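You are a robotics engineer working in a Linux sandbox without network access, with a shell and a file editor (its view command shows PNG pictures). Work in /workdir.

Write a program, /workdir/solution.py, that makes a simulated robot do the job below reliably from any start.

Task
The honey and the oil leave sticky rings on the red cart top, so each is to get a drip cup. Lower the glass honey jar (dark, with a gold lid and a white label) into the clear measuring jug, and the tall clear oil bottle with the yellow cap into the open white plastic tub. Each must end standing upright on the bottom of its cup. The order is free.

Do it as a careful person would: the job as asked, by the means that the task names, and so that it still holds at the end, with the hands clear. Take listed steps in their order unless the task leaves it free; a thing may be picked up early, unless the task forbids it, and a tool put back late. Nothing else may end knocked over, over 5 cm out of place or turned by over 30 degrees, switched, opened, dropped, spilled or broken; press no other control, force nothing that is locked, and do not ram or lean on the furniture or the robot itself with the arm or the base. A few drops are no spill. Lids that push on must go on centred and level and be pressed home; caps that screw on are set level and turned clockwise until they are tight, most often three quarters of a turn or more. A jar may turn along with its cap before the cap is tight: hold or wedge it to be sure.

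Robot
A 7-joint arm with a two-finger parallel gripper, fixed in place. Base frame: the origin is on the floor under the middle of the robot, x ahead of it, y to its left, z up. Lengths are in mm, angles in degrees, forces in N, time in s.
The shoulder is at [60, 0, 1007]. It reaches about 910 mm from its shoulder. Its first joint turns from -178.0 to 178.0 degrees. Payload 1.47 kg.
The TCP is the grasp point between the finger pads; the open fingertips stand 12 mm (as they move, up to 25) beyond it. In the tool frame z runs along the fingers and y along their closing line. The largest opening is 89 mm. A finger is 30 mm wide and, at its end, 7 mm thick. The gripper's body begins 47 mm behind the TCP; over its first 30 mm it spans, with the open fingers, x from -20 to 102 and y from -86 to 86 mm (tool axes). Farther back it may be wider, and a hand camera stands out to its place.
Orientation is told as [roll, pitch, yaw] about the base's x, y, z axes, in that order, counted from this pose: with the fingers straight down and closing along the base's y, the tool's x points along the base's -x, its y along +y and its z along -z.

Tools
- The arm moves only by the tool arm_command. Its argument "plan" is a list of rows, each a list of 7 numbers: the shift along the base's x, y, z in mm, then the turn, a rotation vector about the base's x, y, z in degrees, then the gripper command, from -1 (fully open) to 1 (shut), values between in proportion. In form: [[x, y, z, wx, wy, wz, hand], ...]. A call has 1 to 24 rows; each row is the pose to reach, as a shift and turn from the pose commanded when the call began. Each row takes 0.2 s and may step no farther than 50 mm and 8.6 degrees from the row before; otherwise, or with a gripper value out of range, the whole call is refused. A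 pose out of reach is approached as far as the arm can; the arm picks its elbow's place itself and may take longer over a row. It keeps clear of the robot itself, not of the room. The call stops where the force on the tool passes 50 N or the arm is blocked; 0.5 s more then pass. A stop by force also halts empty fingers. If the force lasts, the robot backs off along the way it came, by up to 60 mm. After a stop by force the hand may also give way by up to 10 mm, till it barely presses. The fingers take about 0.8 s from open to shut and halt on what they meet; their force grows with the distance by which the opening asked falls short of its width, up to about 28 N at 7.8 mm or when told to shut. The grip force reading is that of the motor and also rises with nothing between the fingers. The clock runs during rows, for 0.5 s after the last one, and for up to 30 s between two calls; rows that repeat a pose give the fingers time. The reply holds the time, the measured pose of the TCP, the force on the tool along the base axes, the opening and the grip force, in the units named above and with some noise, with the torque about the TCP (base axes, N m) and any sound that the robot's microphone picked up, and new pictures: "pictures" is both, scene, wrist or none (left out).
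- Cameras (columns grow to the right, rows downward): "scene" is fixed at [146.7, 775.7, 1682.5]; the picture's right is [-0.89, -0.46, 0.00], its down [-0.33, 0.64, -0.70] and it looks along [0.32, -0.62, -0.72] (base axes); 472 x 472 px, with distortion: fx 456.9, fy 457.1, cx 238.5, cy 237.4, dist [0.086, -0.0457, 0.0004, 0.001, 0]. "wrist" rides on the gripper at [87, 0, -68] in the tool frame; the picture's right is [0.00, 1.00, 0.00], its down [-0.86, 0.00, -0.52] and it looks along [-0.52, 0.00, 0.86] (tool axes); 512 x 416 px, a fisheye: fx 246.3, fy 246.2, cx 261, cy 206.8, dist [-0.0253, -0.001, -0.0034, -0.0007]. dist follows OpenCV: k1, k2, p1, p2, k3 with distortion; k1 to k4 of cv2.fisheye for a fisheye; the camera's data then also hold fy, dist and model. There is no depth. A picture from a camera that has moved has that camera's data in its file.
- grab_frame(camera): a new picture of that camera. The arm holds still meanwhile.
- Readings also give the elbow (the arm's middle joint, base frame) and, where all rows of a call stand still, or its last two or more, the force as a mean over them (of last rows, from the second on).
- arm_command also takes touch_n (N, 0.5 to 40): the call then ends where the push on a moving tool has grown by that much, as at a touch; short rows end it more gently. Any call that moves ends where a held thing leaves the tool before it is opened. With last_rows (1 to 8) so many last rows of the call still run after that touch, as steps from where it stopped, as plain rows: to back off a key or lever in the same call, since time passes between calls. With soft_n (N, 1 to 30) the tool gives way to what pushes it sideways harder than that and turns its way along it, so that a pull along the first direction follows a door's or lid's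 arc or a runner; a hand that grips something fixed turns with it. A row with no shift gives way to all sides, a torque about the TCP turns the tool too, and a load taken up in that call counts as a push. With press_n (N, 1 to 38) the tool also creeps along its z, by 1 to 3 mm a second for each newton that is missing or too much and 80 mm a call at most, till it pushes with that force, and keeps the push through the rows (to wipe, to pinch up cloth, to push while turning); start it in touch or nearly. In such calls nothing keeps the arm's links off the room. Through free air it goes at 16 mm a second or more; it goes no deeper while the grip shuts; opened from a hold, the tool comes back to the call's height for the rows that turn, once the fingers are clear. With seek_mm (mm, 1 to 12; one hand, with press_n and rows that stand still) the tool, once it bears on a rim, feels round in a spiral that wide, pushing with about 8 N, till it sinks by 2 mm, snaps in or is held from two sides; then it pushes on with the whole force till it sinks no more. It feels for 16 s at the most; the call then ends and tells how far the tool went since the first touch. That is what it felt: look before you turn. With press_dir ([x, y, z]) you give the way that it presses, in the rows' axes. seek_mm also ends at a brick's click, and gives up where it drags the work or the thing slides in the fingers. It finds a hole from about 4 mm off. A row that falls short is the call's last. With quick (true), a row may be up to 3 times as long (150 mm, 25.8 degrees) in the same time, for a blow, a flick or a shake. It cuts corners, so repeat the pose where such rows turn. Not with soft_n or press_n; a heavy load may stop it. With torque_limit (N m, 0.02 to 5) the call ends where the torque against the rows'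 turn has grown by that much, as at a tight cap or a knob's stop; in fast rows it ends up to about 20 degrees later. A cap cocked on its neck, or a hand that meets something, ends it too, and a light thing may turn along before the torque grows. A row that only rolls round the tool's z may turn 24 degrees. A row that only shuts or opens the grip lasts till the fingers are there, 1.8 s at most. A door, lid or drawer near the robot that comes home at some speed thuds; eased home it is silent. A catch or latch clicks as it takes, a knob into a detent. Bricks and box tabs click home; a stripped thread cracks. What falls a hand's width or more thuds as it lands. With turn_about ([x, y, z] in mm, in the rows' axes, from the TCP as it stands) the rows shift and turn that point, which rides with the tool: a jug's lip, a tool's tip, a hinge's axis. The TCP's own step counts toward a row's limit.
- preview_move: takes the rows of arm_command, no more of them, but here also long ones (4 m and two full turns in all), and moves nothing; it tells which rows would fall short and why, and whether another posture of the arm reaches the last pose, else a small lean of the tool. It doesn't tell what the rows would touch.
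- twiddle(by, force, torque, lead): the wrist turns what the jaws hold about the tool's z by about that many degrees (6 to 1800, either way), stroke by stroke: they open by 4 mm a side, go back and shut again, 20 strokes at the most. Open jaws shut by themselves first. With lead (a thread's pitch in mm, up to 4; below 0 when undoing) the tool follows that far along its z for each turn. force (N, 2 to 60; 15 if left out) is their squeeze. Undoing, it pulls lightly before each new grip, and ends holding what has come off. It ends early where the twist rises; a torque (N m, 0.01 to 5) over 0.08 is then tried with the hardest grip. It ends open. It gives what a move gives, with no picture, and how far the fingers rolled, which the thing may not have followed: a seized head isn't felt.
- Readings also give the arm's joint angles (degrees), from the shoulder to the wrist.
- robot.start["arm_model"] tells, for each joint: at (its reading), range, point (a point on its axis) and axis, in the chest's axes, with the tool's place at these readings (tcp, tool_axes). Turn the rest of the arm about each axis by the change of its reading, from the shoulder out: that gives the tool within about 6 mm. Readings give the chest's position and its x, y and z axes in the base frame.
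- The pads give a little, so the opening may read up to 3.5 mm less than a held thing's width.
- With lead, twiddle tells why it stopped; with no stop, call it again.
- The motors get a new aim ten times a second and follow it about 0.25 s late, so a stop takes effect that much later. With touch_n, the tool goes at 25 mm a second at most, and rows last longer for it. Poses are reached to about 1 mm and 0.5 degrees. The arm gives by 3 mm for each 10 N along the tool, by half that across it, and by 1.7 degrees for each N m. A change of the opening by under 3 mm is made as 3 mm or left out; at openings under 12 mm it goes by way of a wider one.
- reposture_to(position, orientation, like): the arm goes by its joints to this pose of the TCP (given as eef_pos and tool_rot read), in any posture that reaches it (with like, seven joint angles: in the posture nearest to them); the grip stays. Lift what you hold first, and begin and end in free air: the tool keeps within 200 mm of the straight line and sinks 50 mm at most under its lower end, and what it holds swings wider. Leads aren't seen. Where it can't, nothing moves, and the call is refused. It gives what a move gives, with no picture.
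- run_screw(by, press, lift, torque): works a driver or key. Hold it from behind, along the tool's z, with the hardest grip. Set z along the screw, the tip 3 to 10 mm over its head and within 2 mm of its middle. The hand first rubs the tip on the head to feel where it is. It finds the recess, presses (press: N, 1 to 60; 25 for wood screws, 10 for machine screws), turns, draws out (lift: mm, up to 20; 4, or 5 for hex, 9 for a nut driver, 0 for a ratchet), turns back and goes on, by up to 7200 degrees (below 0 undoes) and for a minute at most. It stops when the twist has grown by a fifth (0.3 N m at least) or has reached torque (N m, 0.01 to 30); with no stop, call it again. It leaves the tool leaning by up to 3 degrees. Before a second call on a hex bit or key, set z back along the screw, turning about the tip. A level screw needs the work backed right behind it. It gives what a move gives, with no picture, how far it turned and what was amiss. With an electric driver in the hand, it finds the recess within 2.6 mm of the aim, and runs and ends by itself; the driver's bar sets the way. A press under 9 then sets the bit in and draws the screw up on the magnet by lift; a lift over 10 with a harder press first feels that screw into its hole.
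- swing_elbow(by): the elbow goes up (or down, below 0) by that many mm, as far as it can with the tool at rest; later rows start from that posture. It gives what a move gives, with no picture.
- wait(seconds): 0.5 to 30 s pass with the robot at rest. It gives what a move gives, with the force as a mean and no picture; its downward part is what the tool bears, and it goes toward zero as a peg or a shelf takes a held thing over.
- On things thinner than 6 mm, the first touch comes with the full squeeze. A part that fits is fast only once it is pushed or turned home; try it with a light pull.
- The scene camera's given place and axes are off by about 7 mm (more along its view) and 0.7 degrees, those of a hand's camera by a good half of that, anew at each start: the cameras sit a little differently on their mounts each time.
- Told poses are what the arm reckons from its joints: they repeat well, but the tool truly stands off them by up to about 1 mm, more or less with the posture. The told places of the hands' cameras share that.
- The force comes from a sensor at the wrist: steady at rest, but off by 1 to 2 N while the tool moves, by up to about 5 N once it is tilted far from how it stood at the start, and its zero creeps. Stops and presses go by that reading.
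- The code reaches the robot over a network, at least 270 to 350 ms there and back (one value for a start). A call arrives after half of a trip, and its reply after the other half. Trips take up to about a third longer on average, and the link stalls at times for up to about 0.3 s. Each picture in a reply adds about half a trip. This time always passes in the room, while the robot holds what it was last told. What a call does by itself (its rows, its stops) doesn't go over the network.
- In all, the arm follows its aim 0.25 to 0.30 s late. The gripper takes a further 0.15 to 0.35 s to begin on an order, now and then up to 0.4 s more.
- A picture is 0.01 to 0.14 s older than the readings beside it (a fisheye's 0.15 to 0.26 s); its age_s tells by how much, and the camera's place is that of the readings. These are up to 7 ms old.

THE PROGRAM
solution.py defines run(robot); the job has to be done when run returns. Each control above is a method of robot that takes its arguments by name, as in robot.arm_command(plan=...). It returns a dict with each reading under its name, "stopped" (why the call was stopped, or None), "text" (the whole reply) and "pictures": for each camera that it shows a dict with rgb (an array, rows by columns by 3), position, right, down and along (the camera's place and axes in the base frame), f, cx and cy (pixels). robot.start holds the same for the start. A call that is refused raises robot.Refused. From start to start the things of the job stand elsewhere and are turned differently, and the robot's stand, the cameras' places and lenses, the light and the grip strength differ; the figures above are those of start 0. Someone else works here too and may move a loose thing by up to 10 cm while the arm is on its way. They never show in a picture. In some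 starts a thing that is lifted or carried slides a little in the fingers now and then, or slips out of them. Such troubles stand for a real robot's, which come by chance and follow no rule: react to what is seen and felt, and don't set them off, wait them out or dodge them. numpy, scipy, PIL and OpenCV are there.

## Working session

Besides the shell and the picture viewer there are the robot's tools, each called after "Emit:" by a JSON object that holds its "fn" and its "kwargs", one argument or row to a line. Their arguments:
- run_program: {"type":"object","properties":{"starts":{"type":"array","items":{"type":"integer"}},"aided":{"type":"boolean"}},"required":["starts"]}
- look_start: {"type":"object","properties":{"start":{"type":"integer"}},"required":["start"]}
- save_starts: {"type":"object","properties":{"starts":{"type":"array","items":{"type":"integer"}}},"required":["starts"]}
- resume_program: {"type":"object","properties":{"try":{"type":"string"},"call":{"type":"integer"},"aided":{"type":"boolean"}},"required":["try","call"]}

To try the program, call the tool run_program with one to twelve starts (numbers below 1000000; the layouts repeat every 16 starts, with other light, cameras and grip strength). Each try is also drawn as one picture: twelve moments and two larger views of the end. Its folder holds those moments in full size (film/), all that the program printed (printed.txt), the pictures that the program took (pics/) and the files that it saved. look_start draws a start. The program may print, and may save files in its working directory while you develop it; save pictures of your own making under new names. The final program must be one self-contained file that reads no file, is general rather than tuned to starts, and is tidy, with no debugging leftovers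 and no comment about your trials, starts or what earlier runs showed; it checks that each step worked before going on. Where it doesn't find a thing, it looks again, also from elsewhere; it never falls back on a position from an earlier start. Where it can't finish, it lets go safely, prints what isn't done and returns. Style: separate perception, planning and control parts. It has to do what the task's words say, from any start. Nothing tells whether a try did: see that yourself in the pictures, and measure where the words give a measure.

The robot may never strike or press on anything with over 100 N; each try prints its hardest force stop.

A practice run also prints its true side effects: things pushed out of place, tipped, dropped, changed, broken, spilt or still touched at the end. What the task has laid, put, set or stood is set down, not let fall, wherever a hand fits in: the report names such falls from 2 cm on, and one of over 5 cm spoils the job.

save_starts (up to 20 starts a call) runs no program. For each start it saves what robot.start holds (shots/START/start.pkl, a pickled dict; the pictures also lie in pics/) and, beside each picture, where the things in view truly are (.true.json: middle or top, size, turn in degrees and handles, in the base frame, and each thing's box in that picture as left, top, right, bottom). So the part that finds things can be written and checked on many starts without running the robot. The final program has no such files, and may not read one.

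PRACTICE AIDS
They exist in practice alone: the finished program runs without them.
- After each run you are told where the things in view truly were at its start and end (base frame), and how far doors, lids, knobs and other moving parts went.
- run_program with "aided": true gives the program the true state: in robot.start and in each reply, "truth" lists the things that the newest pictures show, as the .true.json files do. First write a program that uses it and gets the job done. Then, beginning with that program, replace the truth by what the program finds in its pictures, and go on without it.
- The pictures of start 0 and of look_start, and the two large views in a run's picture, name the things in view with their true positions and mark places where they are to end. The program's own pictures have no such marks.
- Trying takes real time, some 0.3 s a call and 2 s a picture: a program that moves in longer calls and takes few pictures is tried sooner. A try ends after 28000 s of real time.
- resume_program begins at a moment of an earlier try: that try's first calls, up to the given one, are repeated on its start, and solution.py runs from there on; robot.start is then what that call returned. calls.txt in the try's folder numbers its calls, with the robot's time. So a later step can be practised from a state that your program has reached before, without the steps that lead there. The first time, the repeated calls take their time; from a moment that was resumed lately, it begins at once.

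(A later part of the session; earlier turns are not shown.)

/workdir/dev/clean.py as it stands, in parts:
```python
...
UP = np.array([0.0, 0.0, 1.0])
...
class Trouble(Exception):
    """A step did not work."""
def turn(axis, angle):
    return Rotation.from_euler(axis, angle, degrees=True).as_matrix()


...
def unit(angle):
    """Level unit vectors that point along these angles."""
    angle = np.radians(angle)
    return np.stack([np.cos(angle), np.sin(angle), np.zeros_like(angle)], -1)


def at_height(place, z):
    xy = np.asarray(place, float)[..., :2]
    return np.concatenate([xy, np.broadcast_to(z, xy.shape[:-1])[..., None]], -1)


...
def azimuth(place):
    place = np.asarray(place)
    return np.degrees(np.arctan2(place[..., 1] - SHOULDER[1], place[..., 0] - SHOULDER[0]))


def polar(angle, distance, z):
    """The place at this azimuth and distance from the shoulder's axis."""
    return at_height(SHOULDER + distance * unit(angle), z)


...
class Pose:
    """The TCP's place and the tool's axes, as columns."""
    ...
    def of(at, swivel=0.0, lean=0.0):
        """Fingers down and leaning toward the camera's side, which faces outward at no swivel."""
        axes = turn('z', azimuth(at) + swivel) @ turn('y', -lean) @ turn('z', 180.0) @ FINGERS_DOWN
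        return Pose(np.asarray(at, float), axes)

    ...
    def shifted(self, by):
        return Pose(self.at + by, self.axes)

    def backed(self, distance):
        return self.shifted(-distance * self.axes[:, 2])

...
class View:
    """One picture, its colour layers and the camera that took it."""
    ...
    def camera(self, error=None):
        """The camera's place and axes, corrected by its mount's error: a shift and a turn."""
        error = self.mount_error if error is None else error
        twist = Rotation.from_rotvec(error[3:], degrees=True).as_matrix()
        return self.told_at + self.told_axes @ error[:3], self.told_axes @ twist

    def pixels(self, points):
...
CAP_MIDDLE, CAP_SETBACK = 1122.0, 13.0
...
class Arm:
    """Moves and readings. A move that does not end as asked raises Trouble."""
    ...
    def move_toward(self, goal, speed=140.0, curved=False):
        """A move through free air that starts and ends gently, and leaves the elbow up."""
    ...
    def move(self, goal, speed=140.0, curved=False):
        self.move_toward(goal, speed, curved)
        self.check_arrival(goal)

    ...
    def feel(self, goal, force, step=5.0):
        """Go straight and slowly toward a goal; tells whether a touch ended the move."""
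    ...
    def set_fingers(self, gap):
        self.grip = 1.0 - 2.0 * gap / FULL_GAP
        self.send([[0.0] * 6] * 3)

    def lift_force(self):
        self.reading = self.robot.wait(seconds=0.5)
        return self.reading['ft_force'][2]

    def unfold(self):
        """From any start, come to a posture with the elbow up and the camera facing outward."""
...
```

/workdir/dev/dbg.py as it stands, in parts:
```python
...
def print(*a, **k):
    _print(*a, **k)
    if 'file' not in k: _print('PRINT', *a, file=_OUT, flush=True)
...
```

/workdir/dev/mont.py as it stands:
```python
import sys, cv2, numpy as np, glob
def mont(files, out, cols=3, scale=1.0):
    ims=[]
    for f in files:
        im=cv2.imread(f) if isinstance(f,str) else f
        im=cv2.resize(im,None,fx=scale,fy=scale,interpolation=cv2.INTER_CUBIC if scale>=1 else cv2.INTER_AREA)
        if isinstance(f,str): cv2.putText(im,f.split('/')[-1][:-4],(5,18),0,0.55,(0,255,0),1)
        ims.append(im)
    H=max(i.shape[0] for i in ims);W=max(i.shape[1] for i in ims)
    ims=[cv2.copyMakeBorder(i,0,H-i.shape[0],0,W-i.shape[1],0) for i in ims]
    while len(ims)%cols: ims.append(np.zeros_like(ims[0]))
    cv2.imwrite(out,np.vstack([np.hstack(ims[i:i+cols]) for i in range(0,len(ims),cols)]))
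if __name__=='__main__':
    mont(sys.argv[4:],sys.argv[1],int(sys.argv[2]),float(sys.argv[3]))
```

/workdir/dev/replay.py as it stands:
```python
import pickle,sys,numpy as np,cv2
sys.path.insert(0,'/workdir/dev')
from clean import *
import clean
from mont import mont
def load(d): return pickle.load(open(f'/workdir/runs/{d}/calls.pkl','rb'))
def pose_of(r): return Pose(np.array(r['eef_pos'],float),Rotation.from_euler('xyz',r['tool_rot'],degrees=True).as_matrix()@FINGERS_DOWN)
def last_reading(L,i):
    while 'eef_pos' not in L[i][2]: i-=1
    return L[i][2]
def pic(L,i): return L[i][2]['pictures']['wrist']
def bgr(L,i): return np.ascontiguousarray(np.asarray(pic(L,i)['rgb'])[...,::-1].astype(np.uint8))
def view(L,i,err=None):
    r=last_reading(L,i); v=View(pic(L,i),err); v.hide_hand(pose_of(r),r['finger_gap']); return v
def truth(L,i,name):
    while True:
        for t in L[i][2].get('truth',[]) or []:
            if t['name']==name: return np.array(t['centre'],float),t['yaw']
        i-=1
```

View /workdir/runs/015_start146/film.png

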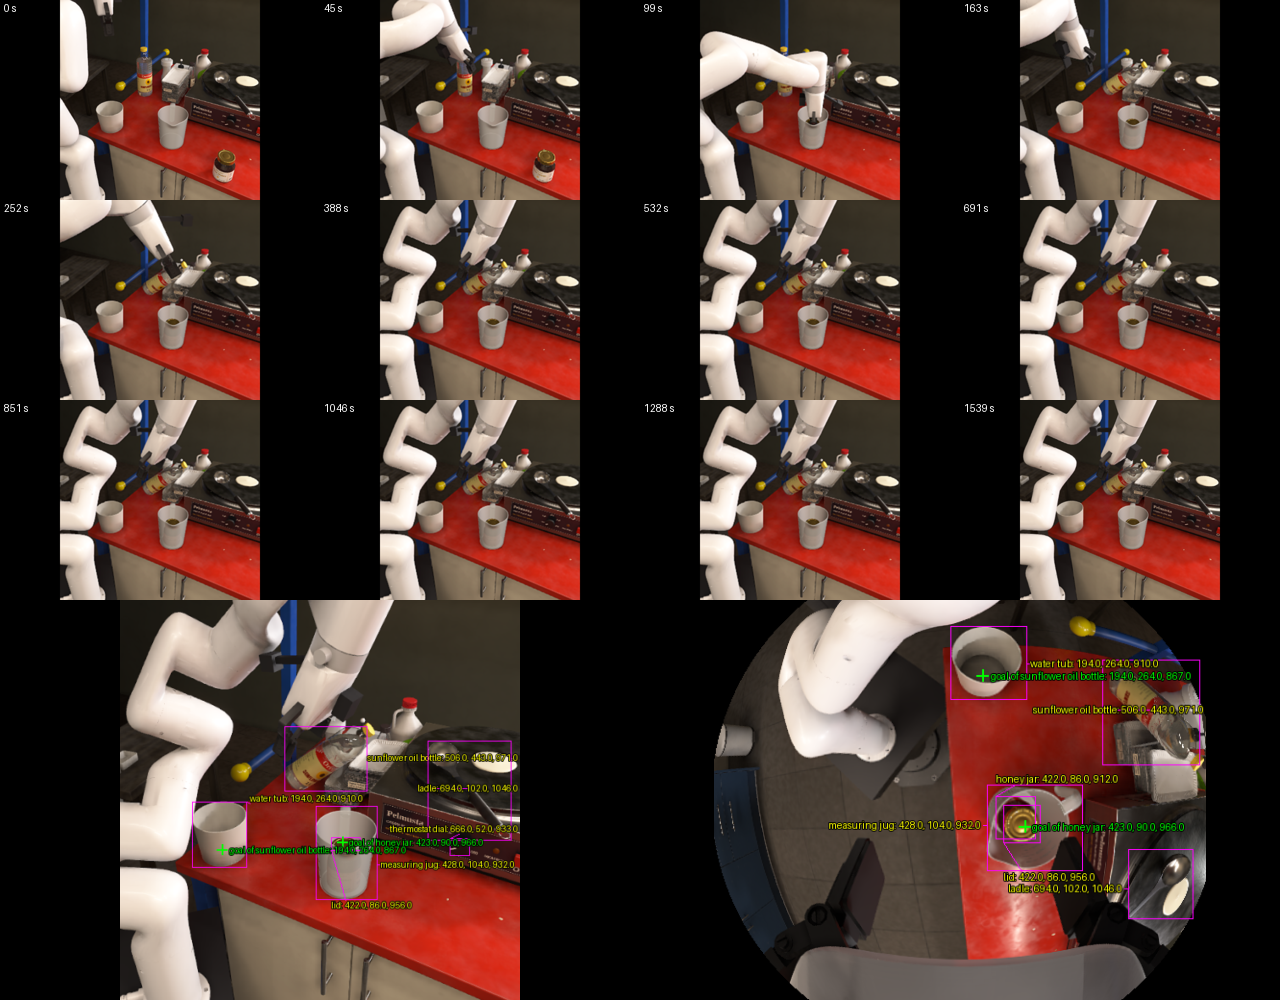

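```bash
cd /workdir; cat > /tmp/v.py <<'E'
import sys; sys.path.insert(0,'/workdir/dev')
from replay import *
L=load('015_start146')
ims=[]
sc=L[0][2]['pictures']['scene']; v=View(sc); px=v.pixels(np.array([409,492,1040.])).astype(int)
im=np.asarray(sc['rgb'])[...,::-1].astype(np.uint8); c=im[max(px[1]-50,0):px[1]+70,px[0]-45:px[0]+45]; ims.append(cv2.resize(c,(450,600),interpolation=cv2.INTER_CUBIC))
idx=[i for i,(n,k,r) in enumerate(L[:100]) if n=='grab_frame']
for i in idx:
    v=view(L,i); at,_=v.camera(); d=np.array([409,492,1080.])-at
    px=v.pixels(np.array([409,492,1070.])).astype(int)
    el=np.degrees(np.arctan2(-d[2],np.hypot(*d[:2])))
    if 60<px[0]<452 and 60<px[1]<350 and el<60: print(i,px,round(el),round(np.linalg.norm(d))); 
    if 60<px[0]<452 and 60<px[1]<350 and el<60 and len(ims)<3:
        c=bgr(L,i)[px[1]-60:px[1]+60,px[0]-45:px[0]+45]; ims.append(cv2.resize(c,(450,600),interpolation=cv2.INTER_CUBIC))
cv2.imwrite('/workdir/w/neck.png',np.hstack(ims))
E
python /tmp/v.py; cat dev/base.py | head -70
```

```text
6 [377 128] 46 427
10 [223 107] 50 400
14 [ 90 159] 41 465
import numpy as np, cv2, pickle, os, time
from scipy.spatial.transform import Rotation as Rot

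R_DOWN = np.diag([-1.0, 1.0, -1.0])
SHOULDER = np.array([60.0, 0.0, 1007.0])

def rot(axis, deg):
    return Rot.from_euler(axis, deg, degrees=True).as_matrix()

def tool_axes(heading, lean=0.0, spin=0.0):
    """Fingers lean toward heading; the camera is on the heading's side at spin 0."""
    return rot('z', heading) @ rot('y', -lean) @ rot('z', 180 + spin) @ R_DOWN

def rpy(R):
    return Rot.from_matrix(R @ R_DOWN.T).as_euler('xyz', degrees=True)

def azimuth(p):
    return np.degrees(np.arctan2(p[1] - SHOULDER[1], p[0] - SHOULDER[0]))

def grip_for(gap):
    return float(np.clip(1 - 2 * gap / 89.0, -1, 1))

class Arm:
    def __init__(s, robot):
        s.robot = robot; s.r = robot.start; s.grip = -1.0; s.log = []; s.truth = {}
        s.note(robot.start)
    def note(s, r):
        s.r = r
        for t in r.get('truth', []) or []:
            s.truth[t['name']] = t
        if r.get('pictures'):
            s.log.append({k: v for k, v in r.items()})
        return r
    @property
    def p(s): return np.array(s.r['eef_pos'], float)
    @property
    def R(s): return Rot.from_euler('xyz', s.r['tool_rot'], degrees=True).as_matrix() @ R_DOWN
    def show(s, tag):
        r = s.r
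        if r['stopped']: print(tag, 't', r['t'], r['eef_pos'], r['tool_rot'], 'F', r['ft_force'], 'T', r['wrist_torque'], 'gap', r['finger_gap'], r['grasp_force'], 'q', r['joint angles'], r['stopped'])
    def move(s, p, R=None, step=30.0, turn=7.0, **kw):
        R = s.R if R is None else R
        while True:
            d = np.asarray(p, float) - s.p
            w = Rot.from_matrix(R @ s.R.T).as_rotvec(degrees=True)
            n = int(max(1, np.ceil(np.linalg.norm(d) / step), np.ceil(np.linalg.norm(w) / turn)))
            rows = [[*(d * k / n), *(w * k / n), s.grip] for k in range(1, min(n, 24) + 1)]
            s.note(s.robot.arm_command(plan=[[float(x) for x in r] for r in rows], **kw))
            if n <= 24 or s.r['stopped']:
                return s.r
    def hand(s, g, rows=1, **kw):
        s.grip = g
        return s.note(s.robot.arm_command(plan=[[0, 0, 0, 0, 0, 0, g]] * rows, **kw))
    def look(s, cam='wrist'):
        r = s.robot.grab_frame(camera=cam)
        for t in r.get('truth', []) or []:
            s.truth[t['name']] = t
        d = dict(s.r); d.update(r); s.log.append(d)
        return r
    def save(s, name='log.pkl'):
        pickle.dump(s.log, open(name, 'wb'))
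```

View /workdir/w/neck.png

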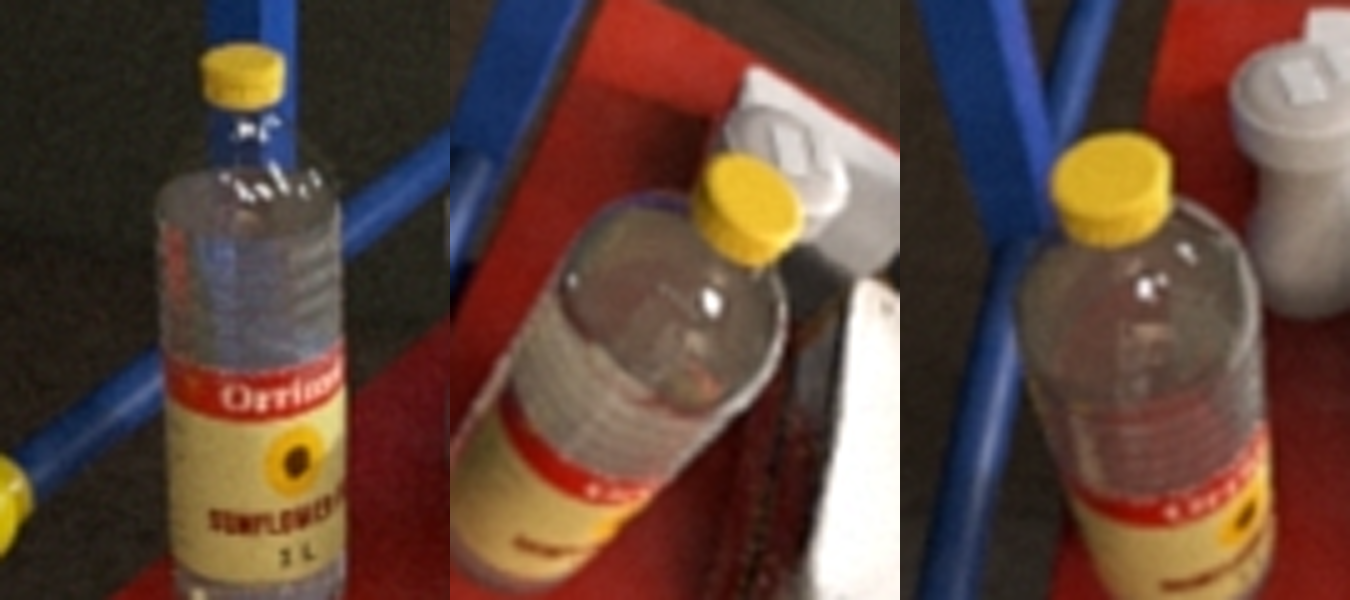

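```bash
cd /workdir; awk '/plan_cap/{f=1} f' runs/014_start129/trace.txt | cut -c1-150 | head -8; sed -n '72,80p' runs/014_start129/calls.txt; cp solution.py dev/last_good.py
cat > dev/x_probe.py <<'E'

def run(robot):
    arm=Arm(robot); B=np.array([355.,545.])
    def truth():
        for t in arm.reading.get('truth',[]) or []:
            if t['name']=='sunflower oil bottle': return np.array(t['centre'])
    arm.set_fingers(89)
    for lean in (60.,):
        def pose(z,past=6.):
            p=Pose.of(at_height(B,z),0.,lean)
            corner=p.axes@np.array([15.,0,24.])
            return p.shifted(-corner+past*unit(azimuth(B)))
        arm.move(pose(1200))
        for z in (1135,1125,1120,1116,1113,1110,1107,1104,1100,1095,1090,1085,1080):
            if arm.feel(pose(z),4.): print('touch',z); break
            arm.set_fingers(0.); r=arm.reading
            print(lean,z,'gap',r['finger_gap'],'F',r['ft_force'],truth())
            arm.set_fingers(89.)
            t=truth()
            if t is not None: B=t[:2]
E
cat dev/clean.py dev/x_probe.py > solution.py
```

```text
<< plan_cap_grasp [355.  545.6] [299.2 351.5] -> Grasp([355.  545.6] sw=0 lean=45) 
>> pick  Grasp([355.  545.6] sw=0 lean=45)
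   #76 arm_command n=6 t=145.1 p=[312.9, 469.2, 1208.7] F=[0.4, -0.6, -0.1] gap=88.7 q=[52, -19, 9, 117, 6, 37, -4] ez=1301 
   #77 arm_command n=3 t=147.2 p=[313.2, 469.0, 1209.6] F=[0.4, -0.9, -0.5] gap=70.1 q=[52, -19, 9, 117, 6, 37, -4] ez=1301 
   #78 grab_frame {'camera': 'wrist'}
<< confirm  oil bottle  -> True [355.2 545.4] last [355.5 545.1] q=0.99 d=0.55 n=9
   #79 arm_command n=11 t=150.9 p=[330.7, 500.3, 1173.4] F=[0.2, -0.6, -0.5] gap=70.1 q=[51, -12, 10, 116, 4, 31, -3] ez=1304 
   #80 grab_frame {'camera': 'wrist'}
72 139.8 s arm_command
73 140.2 s grab_frame
74 142.3 s arm_command
75 142.7 s grab_frame
76 145.1 s arm_command
77 147.2 s arm_command
78 147.5 s grab_frame
79 150.9 s arm_command
80 151.2 s grab_frame
```

Emit:
{"fn": "resume_program", "kwargs": {
  "try": "014_start129",
  "call": 76,
  "aided": true
}}

```text
start 129: the program crashed; ended at 178 s after 15 calls; force stops 0; side effects: none; picture: runs/016_start129/film.png
truly, at the start (base frame, mm): honey jar middle [517.0, 11.0, 908.0], turned 7.0 degrees; measuring jug middle [369.0, 85.0, 932.0], turned -151.0 degrees; sunflower oil bottle middle [355.0, 545.0, 993.0], turned 10.0 degrees; water tub middle [300.0, 352.0, 910.0], turned -41.0 degrees; lid middle [517.0, 11.0, 952.0], turned 7.0 degrees; ladle middle [659.0, 137.0, 1046.0], turned -95.0 degrees
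truly, at the end (base frame, mm): measuring jug middle [369.0, 85.0, 932.0], turned -151.0 degrees; sunflower oil bottle middle [356.0, 546.0, 993.0], turned 11.0 degrees; water tub middle [300.0, 352.0, 910.0], turned -41.0 degrees; yellow oil cap middle [356.0, 546.0, 1122.0], turned 11.0 degrees; paper tray middle [531.0, 465.0, 981.0], turned -41.0 degrees; paper tray middle [531.0, 465.0, 979.0], turned -41.0 degrees; paper tray middle [531.0, 465.0, 977.0], turned -41.0 degrees; white sugar lid middle [531.0, 623.0, 994.0], turned 66.0 degrees; paper tray middle [531.0, 465.0, 975.0], turned -41.0 degrees; paper tray middle [531.0, 465.0, 973.0], turned -41.0 degrees; paper tray middle [531.0, 465.0, 971.0], turned -41.0 degrees; paper tray pack middle [531.0, 465.0, 940.0], turned -41.0 degrees; black nozzle cap middle [595.0, 560.0, 1002.0], turned 67.0 degrees; sugar jar middle [531.0, 623.0, 928.0], turned 66.0 degrees; paper tray pack middle [531.0, 465.0, 887.0], turned -41.0 degrees; brown vanilla cap middle [642.0, 520.0, 1009.0], turned 68.0 degrees
truly, parts that move: thermostat dial turns from 0 (shut) to 240 (open) degrees: 0 at the start, 0 to 0 on the way, 0 at the end; griddle power switch turns from -14 (shut) to 14 (open) degrees: -14 at the start, -14 to -14 on the way, -14 at the end
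60.0 1135 gap 31.9 F [1.0, -1.6, -0.4] [355. 545. 993.]
60.0 1125 gap 31.9 F [1.2, -0.2, -0.5] [355. 546. 992.]
60.0 1120 gap 31.9 F [-0.8, -1.9, 3.4] [356. 547. 992.]
60.0 1116 gap 31.6 F [0.6, -2.8, 4.8] [356. 548. 992.]
Traceback (most recent call last):
  File "solution.py", line 1137, in run
    if arm.feel(pose(z),4.): print('touch',z); break
       ~~~~~~~~^^^^^^^^^^^^
  File "solution.py", line 829, in feel
    self.check_arrival(goal)
    ~~~~~~~~~~~~~~~~~~^^^^^^
  File "solution.py", line 798, in check_arrival
    raise Trouble('the arm fell short of its goal')
<run_path>.Trouble: the arm fell short of its goal
```

```bash
cd /workdir; cat > /tmp/v.py <<'E'
import sys; sys.path.insert(0,'/workdir/dev')
from replay import *
L=load('015_start136')
for i in (111,112,113,114,115):
    n,k,r=L[i]; print(i,n,np.round(k.get('plan',[[0]])[-1],1),{a:b for a,b in k.items() if a!='plan'}); print('   ',r['text'][:520].replace('\n',' | '))
E
python /tmp/v.py; tail -5 runs/016_start129/calls.txt
```

```text
111 wait [0] {'seconds': 0.5}
    t: 197.2 | eef_pos: [380.4, 446.0, 1131.7] | tool_rot: [0.1, 44.8, -125.6] | ft_force: [0.0, 0.4, -0.1] | mean force: [-0.03, 0.41, -0.14] | wrist_torque: [-0.03, 0.0, -0.03] | finger_gap: 70.0 | grasp_force: 0.1 | joint angles: [54.4, -15.2, -0.1, 126.2, -0.3, 24.2, 0.2] | elbow: [44.9, -21.1, 1304.1] | chest position: [0.0, -0.1, 1007.1] | chest axes: [[1.0, 0.0, 0.0], [0.0, 1.0, 0.0], [0.0, 0.0, 1.0]]
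112 arm_command [0. 0. 0. 0. 0. 0. 1.] {}
    t: 199.2 | eef_pos: [379.3, 446.5, 1131.9] | tool_rot: [0.2, 44.9, -125.5] | ft_force: [-1.0, 1.2, 2.2] | mean force: [-0.61, 0.78, 0.79] | wrist_torque: [-0.06, -0.01, -0.03] | finger_gap: 32.0 | grasp_force: 28.1 | joint angles: [54.4, -15.3, 0.0, 126.3, -0.3, 24.0, 0.2] | elbow: [45.0, -22.1, 1303.0] | joints allow a turn about the tool's z of: [220.0, -220.0] | chest position: [-0.1, -0.1, 1007.1] | chest axes: [[1.0, 0.0, 0.0001], [0.0, 1.0, 0.0], [-0.0001, 0.0, 1.0]]
113 arm_command [ 0.6  0.4 17.3  0.2  0.1  0.1  1. ] {}
    t: 200.9 | eef_pos: [380.4, 447.6, 1156.8] | tool_rot: [0.2, 46.0, -125.4] | ft_force: [-1.7, 0.7, 4.4] | wrist_torque: [0.05, 0.11, 0.0] | finger_gap: 31.2 | grasp_force: 2.3 | joint angles: [54.3, -15.9, 0.2, 123.5, -0.2, 26.4, 0.1] | elbow: [42.0, -24.0, 1303.0] | joints allow a turn about the tool's z of: [210.0, -220.0] | chest position: [-0.1, -0.1, 1007.1] | chest axes: [[1.0, 0.0, 0.0001], [0.0, 1.0, 0.0], [-0.0001, 0.0, 1.0]]
114 arm_command [  0.    0.  -28.1   0.1   0.1   0.1   1. ] {'touch_n': 5.7}
    t: 203.0 | eef_pos: [380.8, 447.5, 1160.1] | tool_rot: [-0.1, 46.1, -125.6] | ft_force: [0.5, 0.5, 0.1] | wrist_torque: [-0.06, 0.08, 0.01] | finger_gap: 0.0 | grasp_force: 22.3 | joint angles: [54.3, -16.0, 0.0, 123.1, 0.4, 26.7, -0.3] | elbow: [42.0, -24.0, 1303.0] | joints allow a turn about the tool's z of: [210.0, -220.0] | chest position: [0.0, -0.1, 1007.1] | chest axes: [[1.0, 0.0, 0.0], [0.0, 1.0, 0.0], [0.0, 0.0, 1.0]] | stopped in row 6: the force on the tool changed by as much as was asked; the commanded pose now lies on the r
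115 arm_command [ 0.   0.   0.   0.   0.   0.  -0.6] {}
    t: 205.4 | eef_pos: [380.4, 446.5, 1158.7] | tool_rot: [0.0, 45.3, -125.5] | ft_force: [0.3, 0.3, -0.5] | mean force: [0.31, 0.42, -0.4] | wrist_torque: [0.0, 0.01, 0.0] | finger_gap: 70.0 | grasp_force: 0.0 | joint angles: [54.2, -15.8, 0.1, 122.6, 0.4, 28.0, -0.4] | elbow: [42.9, -24.0, 1303.1] | joints allow a turn about the tool's z of: [210.0, -220.0] | chest position: [0.0, -0.1, 1007.1] | chest axes: [[1.0, 0.0, 0.0], [0.0, 1.0, 0.0], [0.0, 0.0, 1.0]]
87 169.2 s arm_command
88 170.4 s arm_command
89 173.5 s arm_command
90 176.3 s arm_command
91 177.6 s arm_command
```

```bash
cd /workdir; cat > /tmp/v.py <<'E'
import sys,glob,os; sys.path.insert(0,'/workdir/dev')
from replay import *
for d in sorted(glob.glob('/workdir/runs/01[1-5]_start*')):
    L=load(os.path.basename(d)); grip=-1; z0=None; n=0; ev=[]
    for i,(nm,k,r) in enumerate(L):
        if 'finger_gap' not in r: continue
        if nm=='arm_command':
            g=k['plan'][-1][6]
            if g==1 and grip!=1: z0=r['eef_pos'][2]; w=r['finger_gap']; n+=1; flagged=False
            grip=g
        if grip==1 and not flagged and (r['grasp_force']<15 or abs(r['finger_gap']-w)>4 or (w>60 and nm=='wait' and r['ft_force'][2]>-2)):
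            flagged=True; ev.append(f"pick{n} w={w:.0f} lift={r['eef_pos'][2]-z0:.0f} gf={r['grasp_force']} gap={r['finger_gap']} {(r['stopped'] or '')[11:18]}")
    if ev: print(os.path.basename(d),n,ev)
E
python /tmp/v.py
```

```text
012_start11 6 ['pick5 w=32 lift=45 gf=21.4 gap=0.0 row 5: ', 'pick6 w=32 lift=88 gf=19.8 gap=0.0 row 8: ']
012_start118 8 ['pick8 w=32 lift=85 gf=23.0 gap=0.0 row 8: ']
012_start122 4 ['pick4 w=32 lift=28 gf=0.0 gap=32.6 ']
012_start126 9 ['pick3 w=32 lift=78 gf=20.3 gap=0.0 row 8: ', 'pick4 w=32 lift=102 gf=22.2 gap=0.0 row 9: ']
013_start11 6 ['pick2 w=59 lift=18 gf=0.1 gap=48.3 row 4: ', 'pick3 w=59 lift=17 gf=18.8 gap=0.0 row 4: ', 'pick5 w=32 lift=94 gf=20.9 gap=0.0 row 9: ']
013_start122 4 ['pick3 w=32 lift=27 gf=0.1 gap=32.9 ']
013_start126 14 ['pick4 w=32 lift=24 gf=12.7 gap=31.6 ', 'pick9 w=32 lift=97 gf=22.3 gap=0.0 row 9: ', 'pick12 w=32 lift=65 gf=21.8 gap=0.0 row 7: ']
014_start133 4 ['pick2 w=59 lift=57 gf=12.5 gap=0.0 row 6: ']
015_start136 4 ['pick1 w=59 lift=16 gf=2.2 gap=17.6 row 4: ', 'pick3 w=32 lift=25 gf=2.3 gap=31.2 ']
015_start138 5 ['pick1 w=67 lift=20 gf=27.7 gap=67.9 ', 'pick3 w=58 lift=159 gf=2.3 gap=25.0 row 16:']
015_start146 2 ['pick2 w=32 lift=92 gf=20.5 gap=0.0 row 9: ']
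```

```bash
cd /workdir; cat > /tmp/v.py <<'E'
import sys,glob,os; sys.path.insert(0,'/workdir/dev')
from replay import *
for d in sorted(glob.glob('/workdir/runs/01[1-5]_start*')):
    L=load(os.path.basename(d)); grip=-1
    for i,(nm,k,r) in enumerate(L):
        if 'finger_gap' not in r: continue
        if nm=='arm_command':
            g=k['plan'][-1][6]
            if g==1 and grip!=1:
                z0=r['eef_pos'][2]; w=r['finger_gap']; flagged=False; name='sunflower oil bottle' if w<40 else 'honey jar'; p0=truth(L,i,name)[0]; hd=pose_of(r).heading
            grip=g
        if grip==1 and not flagged and (r['grasp_force']<15 or abs(r['finger_gap']-w)>4):
            flagged=True
            f=lambda j: np.round(turn('z',-hd)@(truth(L,j,name)[0]-p0)).astype(int)
            print(os.path.basename(d),name[:5],f"lift={r['eef_pos'][2]-z0:.0f}",f(i),f(i+1),f(i+2),'dyaw',truth(L,i+2,name)[1]-truth(L,i-3,name)[1])
E
python /tmp/v.py
```

```text
012_start11 sunfl lift=45 [ 2 -5  0] [ 2 -5  0] [ 2 -5  0] dyaw -2.0
012_start11 sunfl lift=88 [ 4 -5  0] [ 2 -3  0] [ 2 -3  0] dyaw 4.0
012_start118 sunfl lift=85 [-2  0  0] [-2 -1  0] [-2 -1  0] dyaw -1.0Traceback (most recent call last):
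  File "/tmp/v.py", line 15, in <module>
    print(os.path.basename(d),name[:5],f"lift={r['eef_pos'][2]-z0:.0f}",f(i),f(i+1),f(i+2),'dyaw',truth(L,i+2,name)[1]-truth(L,i-3,name)[1])
                                                                                    ~^^^^^
  File "/tmp/v.py", line 14, in <lambda>
    f=lambda j: np.round(turn('z',-hd)@(truth(L,j,name)[0]-p0)).astype(int)
                                        ~~~~~^^^^^^^^^^
  File "/workdir/dev/replay.py", line 17, in truth
    for t in L[i][2].get('truth',[]) or []:
             ~^^^
IndexError: list index out of range
```

```bash
cd /workdir; cat > dev/x_slip.py <<'E'

VARIANT=dict(lean=45.,setback=13.,shut=0.,speed=50.)
def run(robot):
    arm=Arm(robot); T={}
    def note(r):
        for t in r.get('truth',[]) or []:
            if t['name']=='sunflower oil bottle': T['b']=np.array(t['centre'],float)
        return T.get('b')
    note(robot.start)
    arm.unfold()
    for az in (55.,0.):
        arm.move(Pose.of(polar(az,340.,1280.),0.,46.),curved=True)
        r=robot.grab_frame(camera='wrist'); T.pop('b',None)
        if note(r) is not None: break
    out=[]
    for k in range(14):
        b=T['b']; V=VARIANT
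        if abs(b[2]-993)>3: out.append('TIPPED'); break
        pose=Pose.of(at_height(b,CAP_MIDDLE),0.,V['lean']).backed(V['setback'])
        try:
            if k==0: arm.move(pose.backed(110.)); arm.set_fingers(60.)
            arm.move(pose,80.); arm.set_fingers(V['shut'])
            slipped=False
            try:
                arm.move(pose.shifted(18*UP),30.); arm.lift_force()
                if arm.reading['grasp_force']<15: raise Trouble('weak')
                arm.move(pose.shifted(160*UP),V['speed'])
                if abs(arm.gap-32)>4 or arm.reading['grasp_force']<15: raise Trouble('lost')
                arm.move(pose.shifted(8*UP),100.); arm.feel(pose.shifted(-4*UP),5.,2.)
            except Trouble as e:
                slipped=True; z=arm.pose.at[2]-pose.at[2]; a=note(arm.reading)-b; gf=arm.reading['grasp_force']
            arm.set_fingers(60.)
            if slipped:
                arm.reading=robot.wait(seconds=1.5); c=note(arm.reading)-b; R=turn('z',-pose.heading)
                out.append(f"k{k} z{z:.0f} gf{gf:.0f} {np.round(R@a).astype(int)}>{np.round(R@c).astype(int)}")
                arm.move(pose.backed(60.))
            note(arm.reading)
        except Trouble as e:
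            out.append(f'k{k} trouble {e}'); break
    print('; '.join(out))
E
cat dev/clean.py dev/x_slip.py > solution.py
```

```text
(no output)
```

Emit:
{"fn": "run_program", "kwargs": {
  "starts": [146,136,126,11,122,138],
  "aided": true
}}

```text
start 146: the program ran to its end; ended at 31 s after 14 calls; force stops 0; side effects: none; picture: runs/017_start146/film.png
truly, at the start (base frame, mm): honey jar middle [539.0, -127.0, 908.0], turned -61.0 degrees; measuring jug middle [428.0, 104.0, 932.0], turned 71.0 degrees; sunflower oil bottle middle [409.0, 492.0, 993.0], turned 164.0 degrees; water tub middle [194.0, 264.0, 910.0], turned -20.0 degrees; yellow oil cap middle [409.0, 492.0, 1122.0], turned 164.0 degrees
truly, at the end (base frame, mm): honey jar middle [539.0, -127.0, 908.0], turned -61.0 degrees; measuring jug middle [428.0, 104.0, 932.0], turned 71.0 degrees; sunflower oil bottle middle [410.0, 492.0, 993.0], turned 163.0 degrees; water tub middle [194.0, 264.0, 910.0], turned -20.0 degrees; yellow oil cap middle [410.0, 492.0, 1122.0], turned 163.0 degrees; paper tray middle [566.0, 429.0, 981.0], turned -41.0 degrees; paper tray middle [566.0, 429.0, 979.0], turned -41.0 degrees; paper tray middle [566.0, 429.0, 977.0], turned -41.0 degrees; paper tray middle [566.0, 429.0, 975.0], turned -41.0 degrees; paper tray middle [566.0, 429.0, 973.0], turned -41.0 degrees; paper tray middle [566.0, 429.0, 971.0], turned -41.0 degrees; white sugar lid middle [566.0, 588.0, 994.0], turned 66.0 degrees; paper tray pack middle [566.0, 429.0, 940.0], turned -41.0 degrees; black nozzle cap middle [630.0, 525.0, 1002.0], turned 67.0 degrees; paper tray pack middle [566.0, 429.0, 887.0], turned -41.0 degrees; brown vanilla cap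 middle [677.0, 485.0, 1009.0], turned 68.0 degrees
k0 z26 gf6 [ 1 -1  0]>[ 1 -1  0]; k0 trouble the arm fell short of its goal

start 136: the program ran to its end; ended at 169 s after 72 calls; force stops 0; side effects: none; picture: runs/017_start136/film.png
truly, at the start (base frame, mm): honey jar middle [601.0, -153.0, 908.0], turned -143.0 degrees; measuring jug middle [473.0, 109.0, 932.0], turned 41.0 degrees; sunflower oil bottle middle [384.0, 455.0, 993.0], turned 45.0 degrees; water tub middle [262.0, 313.0, 910.0], turned -95.0 degrees; yellow oil cap middle [384.0, 455.0, 1122.0], turned 45.0 degrees
truly, at the end (base frame, mm): honey jar middle [601.0, -153.0, 908.0], turned -143.0 degrees; measuring jug middle [473.0, 109.0, 932.0], turned 41.0 degrees; sunflower oil bottle middle [379.0, 464.0, 993.0], turned 49.0 degrees; water tub middle [262.0, 313.0, 910.0], turned -95.0 degrees; yellow oil cap middle [379.0, 464.0, 1122.0], turned 49.0 degrees; paper tray middle [566.0, 429.0, 981.0], turned -41.0 degrees; paper tray middle [566.0, 429.0, 979.0], turned -41.0 degrees; paper tray middle [566.0, 429.0, 977.0], turned -41.0 degrees; paper tray middle [566.0, 429.0, 973.0], turned -41.0 degrees; paper tray middle [566.0, 429.0, 971.0], turned -41.0 degrees; paper tray pack middle [566.0, 429.0, 940.0], turned -41.0 degrees; white sugar lid middle [566.0, 588.0, 994.0], turned 66.0 degrees; black nozzle cap middle [630.0, 525.0, 1002.0], turned 67.0 degrees; paper tray pack middle [566.0, 429.0, 887.0], turned -41.0 degrees; brown vanilla cap middle [678.0, 485.0, 1009.0], turned 68.0 degrees; sugar jar middle [566.0, 588.0, 928.0], turned 66.0 degrees
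k6 z68 gf23 [-1 -2  0]>[-1 -2  0]; k7 z23 gf28 [4 7 1]>[ 5 11  0]; k7 trouble the arm fell short of its goal

start 126: the program ran to its end; ended at 117 s after 48 calls; force stops 0; side effects: oil bottle tipped; sugar jar tipped; caramel bottle was pushed out of place; sugar jar was pushed out of place; napkin pack was pushed out of place; napkin was pushed out of place; picture: runs/017_start126/film.png
truly, at the start (base frame, mm): honey jar middle [694.0, -85.0, 908.0], turned 31.0 degrees; measuring jug middle [359.0, 152.0, 932.0], turned 128.0 degrees; sunflower oil bottle middle [382.0, 569.0, 993.0], turned -96.0 degrees; water tub middle [218.0, 314.0, 910.0], turned 48.0 degrees; ladle middle [659.0, 137.0, 1046.0], turned -95.0 degrees
truly, at the end (base frame, mm): honey jar middle [694.0, -85.0, 908.0], turned 31.0 degrees; measuring jug middle [359.0, 152.0, 932.0], turned 128.0 degrees; sunflower oil bottle middle [551.0, 601.0, 899.0], turned -84.0 degrees; water tub middle [218.0, 314.0, 910.0], turned 48.0 degrees; paper tray middle [539.0, 446.0, 981.0], turned -56.0 degrees; paper tray middle [539.0, 446.0, 979.0], turned -56.0 degrees; paper tray middle [539.0, 446.0, 973.0], turned -56.0 degrees; paper tray pack middle [536.0, 453.0, 940.0], turned -49.0 degrees; black nozzle cap middle [625.0, 541.0, 1002.0], turned 31.0 degrees; brown vanilla cap middle [655.0, 499.0, 1009.0], turned 89.0 degrees; paper tray pack middle [532.0, 461.0, 887.0], turned -43.0 degrees; caramel sauce bottle middle [625.0, 541.0, 921.0], turned 31.0 degrees; vanilla bottle middle [655.0, 499.0, 937.0], turned 89.0 degrees; white sugar lid middle [589.0, 678.0, 894.0], turned -1.0 degrees; red syrup cap middle [744.0, 579.0, 1049.0], turned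 63.0 degrees; yellow oil cap middle [679.0, 613.0, 900.0], turned -84.0 degrees
k4 z126 gf22 [ 46 -55  -1]>[ 101 -132  -94]; TIPPED

start 11: the program ran to its end; ended at 80 s after 32 calls; force stops 0; side effects: oil bottle tipped; caramel bottle tipped; tray pack tipped; paper tray tipped; paper tray tipped; paper tray tipped; picture: runs/017_start11/film.png
truly, at the start (base frame, mm): honey jar middle [400.0, -654.0, 908.0], turned -126.0 degrees; measuring jug middle [337.0, -200.0, 932.0], turned 11.0 degrees; sunflower oil bottle middle [634.0, 25.0, 993.0], turned -149.0 degrees; water tub middle [337.0, -9.0, 910.0], turned -100.0 degrees
truly, at the end (base frame, mm): honey jar middle [400.0, -654.0, 908.0], turned -126.0 degrees; measuring jug middle [337.0, -200.0, 932.0], turned 11.0 degrees; sunflower oil bottle middle [794.0, -46.0, 899.0], turned 32.0 degrees; water tub middle [337.0, -9.0, 910.0], turned -100.0 degrees; white sugar lid middle [861.0, -9.0, 994.0], turned 19.0 degrees; paper tray pack middle [686.0, -140.0, 887.0], turned -88.0 degrees; brown vanilla cap middle [823.0, -187.0, 1009.0], turned 25.0 degrees; sugar jar middle [861.0, -9.0, 928.0], turned 19.0 degrees; paper tray pack middle [694.0, -218.0, 908.0], turned -89.0 degrees; paper tray middle [702.0, -252.0, 910.0], turned -90.0 degrees; paper tray middle [702.0, -254.0, 910.0], turned -90.0 degrees; paper tray middle [702.0, -256.0, 910.0], turned -90.0 degrees; paper tray middle [702.0, -258.0, 910.0], turned -90.0 degrees; paper tray middle [702.0, -260.0, 910.0], turned -90.0 degrees; vanilla bottle middle [823.0, -187.0, 937.0], turned 25.0 degrees; paper tray middle [702.0, -262.0, 910.0], turned -90.0 degrees
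k0 z105 gf20 [0 6 0]>[0 7 0]; k2 z134 gf20 [  67 -116  -35]>[155 -89 -94]; TIPPED

start 122: the program ran to its end; ended at 284 s after 119 calls; force stops 0; side effects: none; picture: runs/017_start122/film.png
truly, at the start (base frame, mm): honey jar middle [648.0, -158.0, 908.0], turned 149.0 degrees; measuring jug middle [458.0, 155.0, 932.0], turned 57.0 degrees; sunflower oil bottle middle [481.0, 575.0, 993.0], turned -164.0 degrees; water tub middle [348.0, 412.0, 910.0], turned -106.0 degrees; yellow oil cap middle [481.0, 575.0, 1122.0], turned -164.0 degrees
truly, at the end (base frame, mm): honey jar middle [648.0, -158.0, 908.0], turned 149.0 degrees; measuring jug middle [458.0, 155.0, 932.0], turned 57.0 degrees; sunflower oil bottle middle [491.0, 575.0, 993.0], turned -161.0 degrees; water tub middle [348.0, 412.0, 910.0], turned -106.0 degrees; yellow oil cap middle [491.0, 575.0, 1122.0], turned -161.0 degrees; white sugar lid middle [601.0, 623.0, 994.0], turned 66.0 degrees; paper tray middle [602.0, 465.0, 981.0], turned -41.0 degrees; paper tray middle [602.0, 465.0, 979.0], turned -41.0 degrees; paper tray middle [602.0, 465.0, 973.0], turned -41.0 degrees; black nozzle cap middle [665.0, 560.0, 1002.0], turned 67.0 degrees; paper tray pack middle [602.0, 465.0, 940.0], turned -41.0 degrees; sugar jar middle [601.0, 623.0, 928.0], turned 66.0 degrees; brown vanilla cap middle [713.0, 520.0, 1009.0], turned 68.0 degrees; caramel sauce bottle middle [665.0, 560.0, 921.0], turned 67.0 degrees; paper tray pack middle [602.0, 465.0, 887.0], turned -41.0 degrees; vanilla bottle middle [713.0, 520.0, 937.0], turned 68.0 degrees
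k2 z127 gf2 [0 0 0]>[0 0 0]; k8 z66 gf17 [0 0 0]>[1 1 0]; k9 z57 gf18 [ 0 -2  0]>[ 0 -2  0]

start 138: the program ran to its end; ended at 273 s after 118 calls; force stops 0; side effects: none; picture: runs/017_start138/film.png
truly, at the start (base frame, mm): honey jar middle [648.0, -158.0, 908.0], turned 149.0 degrees; measuring jug middle [458.0, 155.0, 932.0], turned 56.0 degrees; sunflower oil bottle middle [482.0, 575.0, 993.0], turned -164.0 degrees; water tub middle [349.0, 412.0, 910.0], turned -106.0 degrees; ladle middle [730.0, 137.0, 1046.0], turned -95.0 degrees
truly, at the end (base frame, mm): honey jar middle [648.0, -158.0, 908.0], turned 149.0 degrees; measuring jug middle [458.0, 155.0, 932.0], turned 56.0 degrees; sunflower oil bottle middle [482.0, 569.0, 993.0], turned -154.0 degrees; water tub middle [349.0, 412.0, 910.0], turned -106.0 degrees; yellow oil cap middle [482.0, 569.0, 1122.0], turned -154.0 degrees; white sugar lid middle [602.0, 623.0, 994.0], turned 66.0 degrees; paper tray middle [602.0, 465.0, 981.0], turned -41.0 degrees; paper tray middle [602.0, 465.0, 979.0], turned -41.0 degrees; paper tray middle [602.0, 465.0, 975.0], turned -41.0 degrees; paper tray middle [602.0, 465.0, 973.0], turned -41.0 degrees; black nozzle cap middle [666.0, 560.0, 1002.0], turned 67.0 degrees; paper tray pack middle [602.0, 465.0, 940.0], turned -41.0 degrees; sugar jar middle [602.0, 623.0, 928.0], turned 66.0 degrees; brown vanilla cap middle [713.0, 520.0, 1009.0], turned 68.0 degrees; paper tray pack middle [602.0, 465.0, 887.0], turned -41.0 degrees; caramel sauce bottle middle [666.0, 560.0, 921.0], turned 67.0 degrees
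k0 z23 gf27 [-4  1  0]>[-4  1  0]; k1 z74 gf22 [1 1 0]>[1 1 0]; k2 z74 gf20 [ 0 -4  0]>[ 0 -1  0]; k4 z76 gf23 [2 0 0]>[2 3 0]; k7 z45 gf22 [-1  0  0]>[-1  0  0]; k10 z51 gf22 [-1  0  0]>[-1  0  0]
```

```bash
cd /workdir; python - <<'E'
s=open('dev/x_slip.py').read()
s=s.replace("arm.move(pose.shifted(160*UP),V['speed'])","""if arm.feel(pose.shifted(160*UP),4.): raise Trouble('touch')""")
s=s.replace("slipped=True; z=","slipped=True; why=str(e)[-8:] if len(str(e))<9 else str(e)[22:36]; z=")
s=s.replace('gf{gf:.0f}','gf{gf:.0f} {why}')
s=s.replace("arm.move(pose.backed(60.))","arm.move_toward(pose.backed(60.)); arm.move_toward(pose.backed(60.))")
s=s.replace("    print('; '.join(out))","    print('; '.join(out)); arm.move_toward(Pose.of(polar(azimuth(b)+25,300,1400),0.,80.)); robot.grab_frame(camera='wrist')")
open('dev/x_slip.py','w').write(s)
E
cat dev/clean.py dev/x_slip.py > solution.py
```

```text
(no output)
```

Emit:
{"fn": "run_program", "kwargs": {
  "starts": [146,136,126,11,122,138],
  "aided": true
}}

```text
start 146: the program ran to its end; ended at 329 s after 136 calls; force stops 0; side effects: none; picture: runs/018_start146/film.png
truly, at the start (base frame, mm): honey jar middle [539.0, -127.0, 908.0], turned -61.0 degrees; measuring jug middle [428.0, 104.0, 932.0], turned 71.0 degrees; sunflower oil bottle middle [409.0, 492.0, 993.0], turned 164.0 degrees; water tub middle [194.0, 264.0, 910.0], turned -20.0 degrees; yellow oil cap middle [409.0, 492.0, 1122.0], turned 164.0 degrees
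truly, at the end (base frame, mm): honey jar middle [539.0, -127.0, 908.0], turned -61.0 degrees; measuring jug middle [428.0, 104.0, 932.0], turned 71.0 degrees; sunflower oil bottle middle [417.0, 509.0, 993.0], turned 157.0 degrees; water tub middle [194.0, 264.0, 910.0], turned -20.0 degrees
k2 z27 gf0 touch [-2  2  0]>[-1 -1  0]; k6 z28 gf0 touch [-1 -1  0]>[-1 -1  0]; k9 z49 gf0 touch [0 9 0]>[0 6 0]; k10 z43 gf0 touch [ 2 -1  0]>[3 2 0]

start 136: the program ran to its end; ended at 143 s after 61 calls; force stops 0; side effects: oil bottle tipped; picture: runs/018_start136/film.png
truly, at the start (base frame, mm): honey jar middle [601.0, -153.0, 908.0], turned -143.0 degrees; measuring jug middle [473.0, 109.0, 932.0], turned 41.0 degrees; sunflower oil bottle middle [384.0, 455.0, 993.0], turned 45.0 degrees; water tub middle [262.0, 313.0, 910.0], turned -95.0 degrees; yellow oil cap middle [384.0, 455.0, 1122.0], turned 45.0 degrees
truly, at the end (base frame, mm): honey jar middle [601.0, -153.0, 908.0], turned -143.0 degrees; measuring jug middle [473.0, 109.0, 932.0], turned 41.0 degrees; sunflower oil bottle middle [372.0, 467.0, 949.0], turned 41.0 degrees; water tub middle [262.0, 313.0, 910.0], turned -95.0 degrees
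k4 z24 gf15 its goal [2 2 0]>[2 4 0]; k5 z83 gf0 touch [ 3 72 -5]>[ -2  15 -44]; TIPPED

start 126: the program ran to its end; ended at 339 s after 136 calls; force stops 0; side effects: none; picture: runs/018_start126/film.png
truly, at the start (base frame, mm): honey jar middle [694.0, -85.0, 908.0], turned 31.0 degrees; measuring jug middle [359.0, 152.0, 932.0], turned 128.0 degrees; sunflower oil bottle middle [382.0, 569.0, 993.0], turned -96.0 degrees; water tub middle [218.0, 314.0, 910.0], turned 48.0 degrees; ladle middle [659.0, 137.0, 1046.0], turned -95.0 degrees
truly, at the end (base frame, mm): honey jar middle [694.0, -85.0, 908.0], turned 31.0 degrees; measuring jug middle [359.0, 152.0, 932.0], turned 128.0 degrees; sunflower oil bottle middle [394.0, 581.0, 993.0], turned -93.0 degrees; water tub middle [218.0, 314.0, 910.0], turned 48.0 degrees
k0 z29 gf0 touch [-1  3  0]>[0 1 0]; k5 z32 gf0 touch [0 1 0]>[0 1 0]

start 11: the program ran to its end; ended at 348 s after 136 calls; force stops 0; side effects: none; picture: runs/018_start11/film.png
truly, at the start (base frame, mm): honey jar middle [400.0, -654.0, 908.0], turned -126.0 degrees; measuring jug middle [337.0, -200.0, 932.0], turned 11.0 degrees; sunflower oil bottle middle [634.0, 25.0, 993.0], turned -149.0 degrees; water tub middle [337.0, -9.0, 910.0], turned -100.0 degrees
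truly, at the end (base frame, mm): honey jar middle [400.0, -654.0, 908.0], turned -126.0 degrees; measuring jug middle [337.0, -200.0, 932.0], turned 11.0 degrees; sunflower oil bottle middle [647.0, 13.0, 993.0], turned -154.0 degrees; water tub middle [337.0, -9.0, 910.0], turned -100.0 degrees; yellow oil cap middle [647.0, 13.0, 1122.0], turned -154.0 degrees
k10 z45 gf0 touch [-3 -2  0]>[-3 -3  0]

start 122: the program ran to its end; ended at 323 s after 135 calls; force stops 0; side effects: none; picture: runs/018_start122/film.png
truly, at the start (base frame, mm): honey jar middle [648.0, -158.0, 908.0], turned 149.0 degrees; measuring jug middle [458.0, 155.0, 932.0], turned 57.0 degrees; sunflower oil bottle middle [481.0, 575.0, 993.0], turned -164.0 degrees; water tub middle [348.0, 412.0, 910.0], turned -106.0 degrees; yellow oil cap middle [481.0, 575.0, 1122.0], turned -164.0 degrees
truly, at the end (base frame, mm): honey jar middle [648.0, -158.0, 908.0], turned 149.0 degrees; measuring jug middle [458.0, 155.0, 932.0], turned 57.0 degrees; sunflower oil bottle middle [479.0, 582.0, 993.0], turned -161.0 degrees; water tub middle [348.0, 412.0, 910.0], turned -106.0 degrees
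k2 z22 gf22 touch [ 1 -1  0]>[ 1 -1  0]; k3 z29 gf0 touch [-2  0  0]>[-3  8  1]; k7 z53 gf0 touch [-3 -7  2]>[2 2 0]; k12 z23 gf22 touch [-1  0  0]>[-2  2  0]

start 138: the program ran to its end; ended at 344 s after 136 calls; force stops 0; side effects: none; picture: runs/018_start138/film.png
truly, at the start (base frame, mm): honey jar middle [648.0, -158.0, 908.0], turned 149.0 degrees; measuring jug middle [458.0, 155.0, 932.0], turned 56.0 degrees; sunflower oil bottle middle [482.0, 575.0, 993.0], turned -164.0 degrees; water tub middle [349.0, 412.0, 910.0], turned -106.0 degrees; ladle middle [730.0, 137.0, 1046.0], turned -95.0 degrees
truly, at the end (base frame, mm): honey jar middle [648.0, -158.0, 908.0], turned 149.0 degrees; measuring jug middle [458.0, 155.0, 932.0], turned 56.0 degrees; sunflower oil bottle middle [481.0, 583.0, 993.0], turned -157.0 degrees; water tub middle [349.0, 412.0, 910.0], turned -106.0 degrees
k3 z101 gf0 touch [-9 -9  3]>[3 2 0]; k11 z32 gf0 touch [-1 -2  0]>[-1 -1  0]; k12 z83 gf0 touch [0 0 0]>[0 0 0]
```

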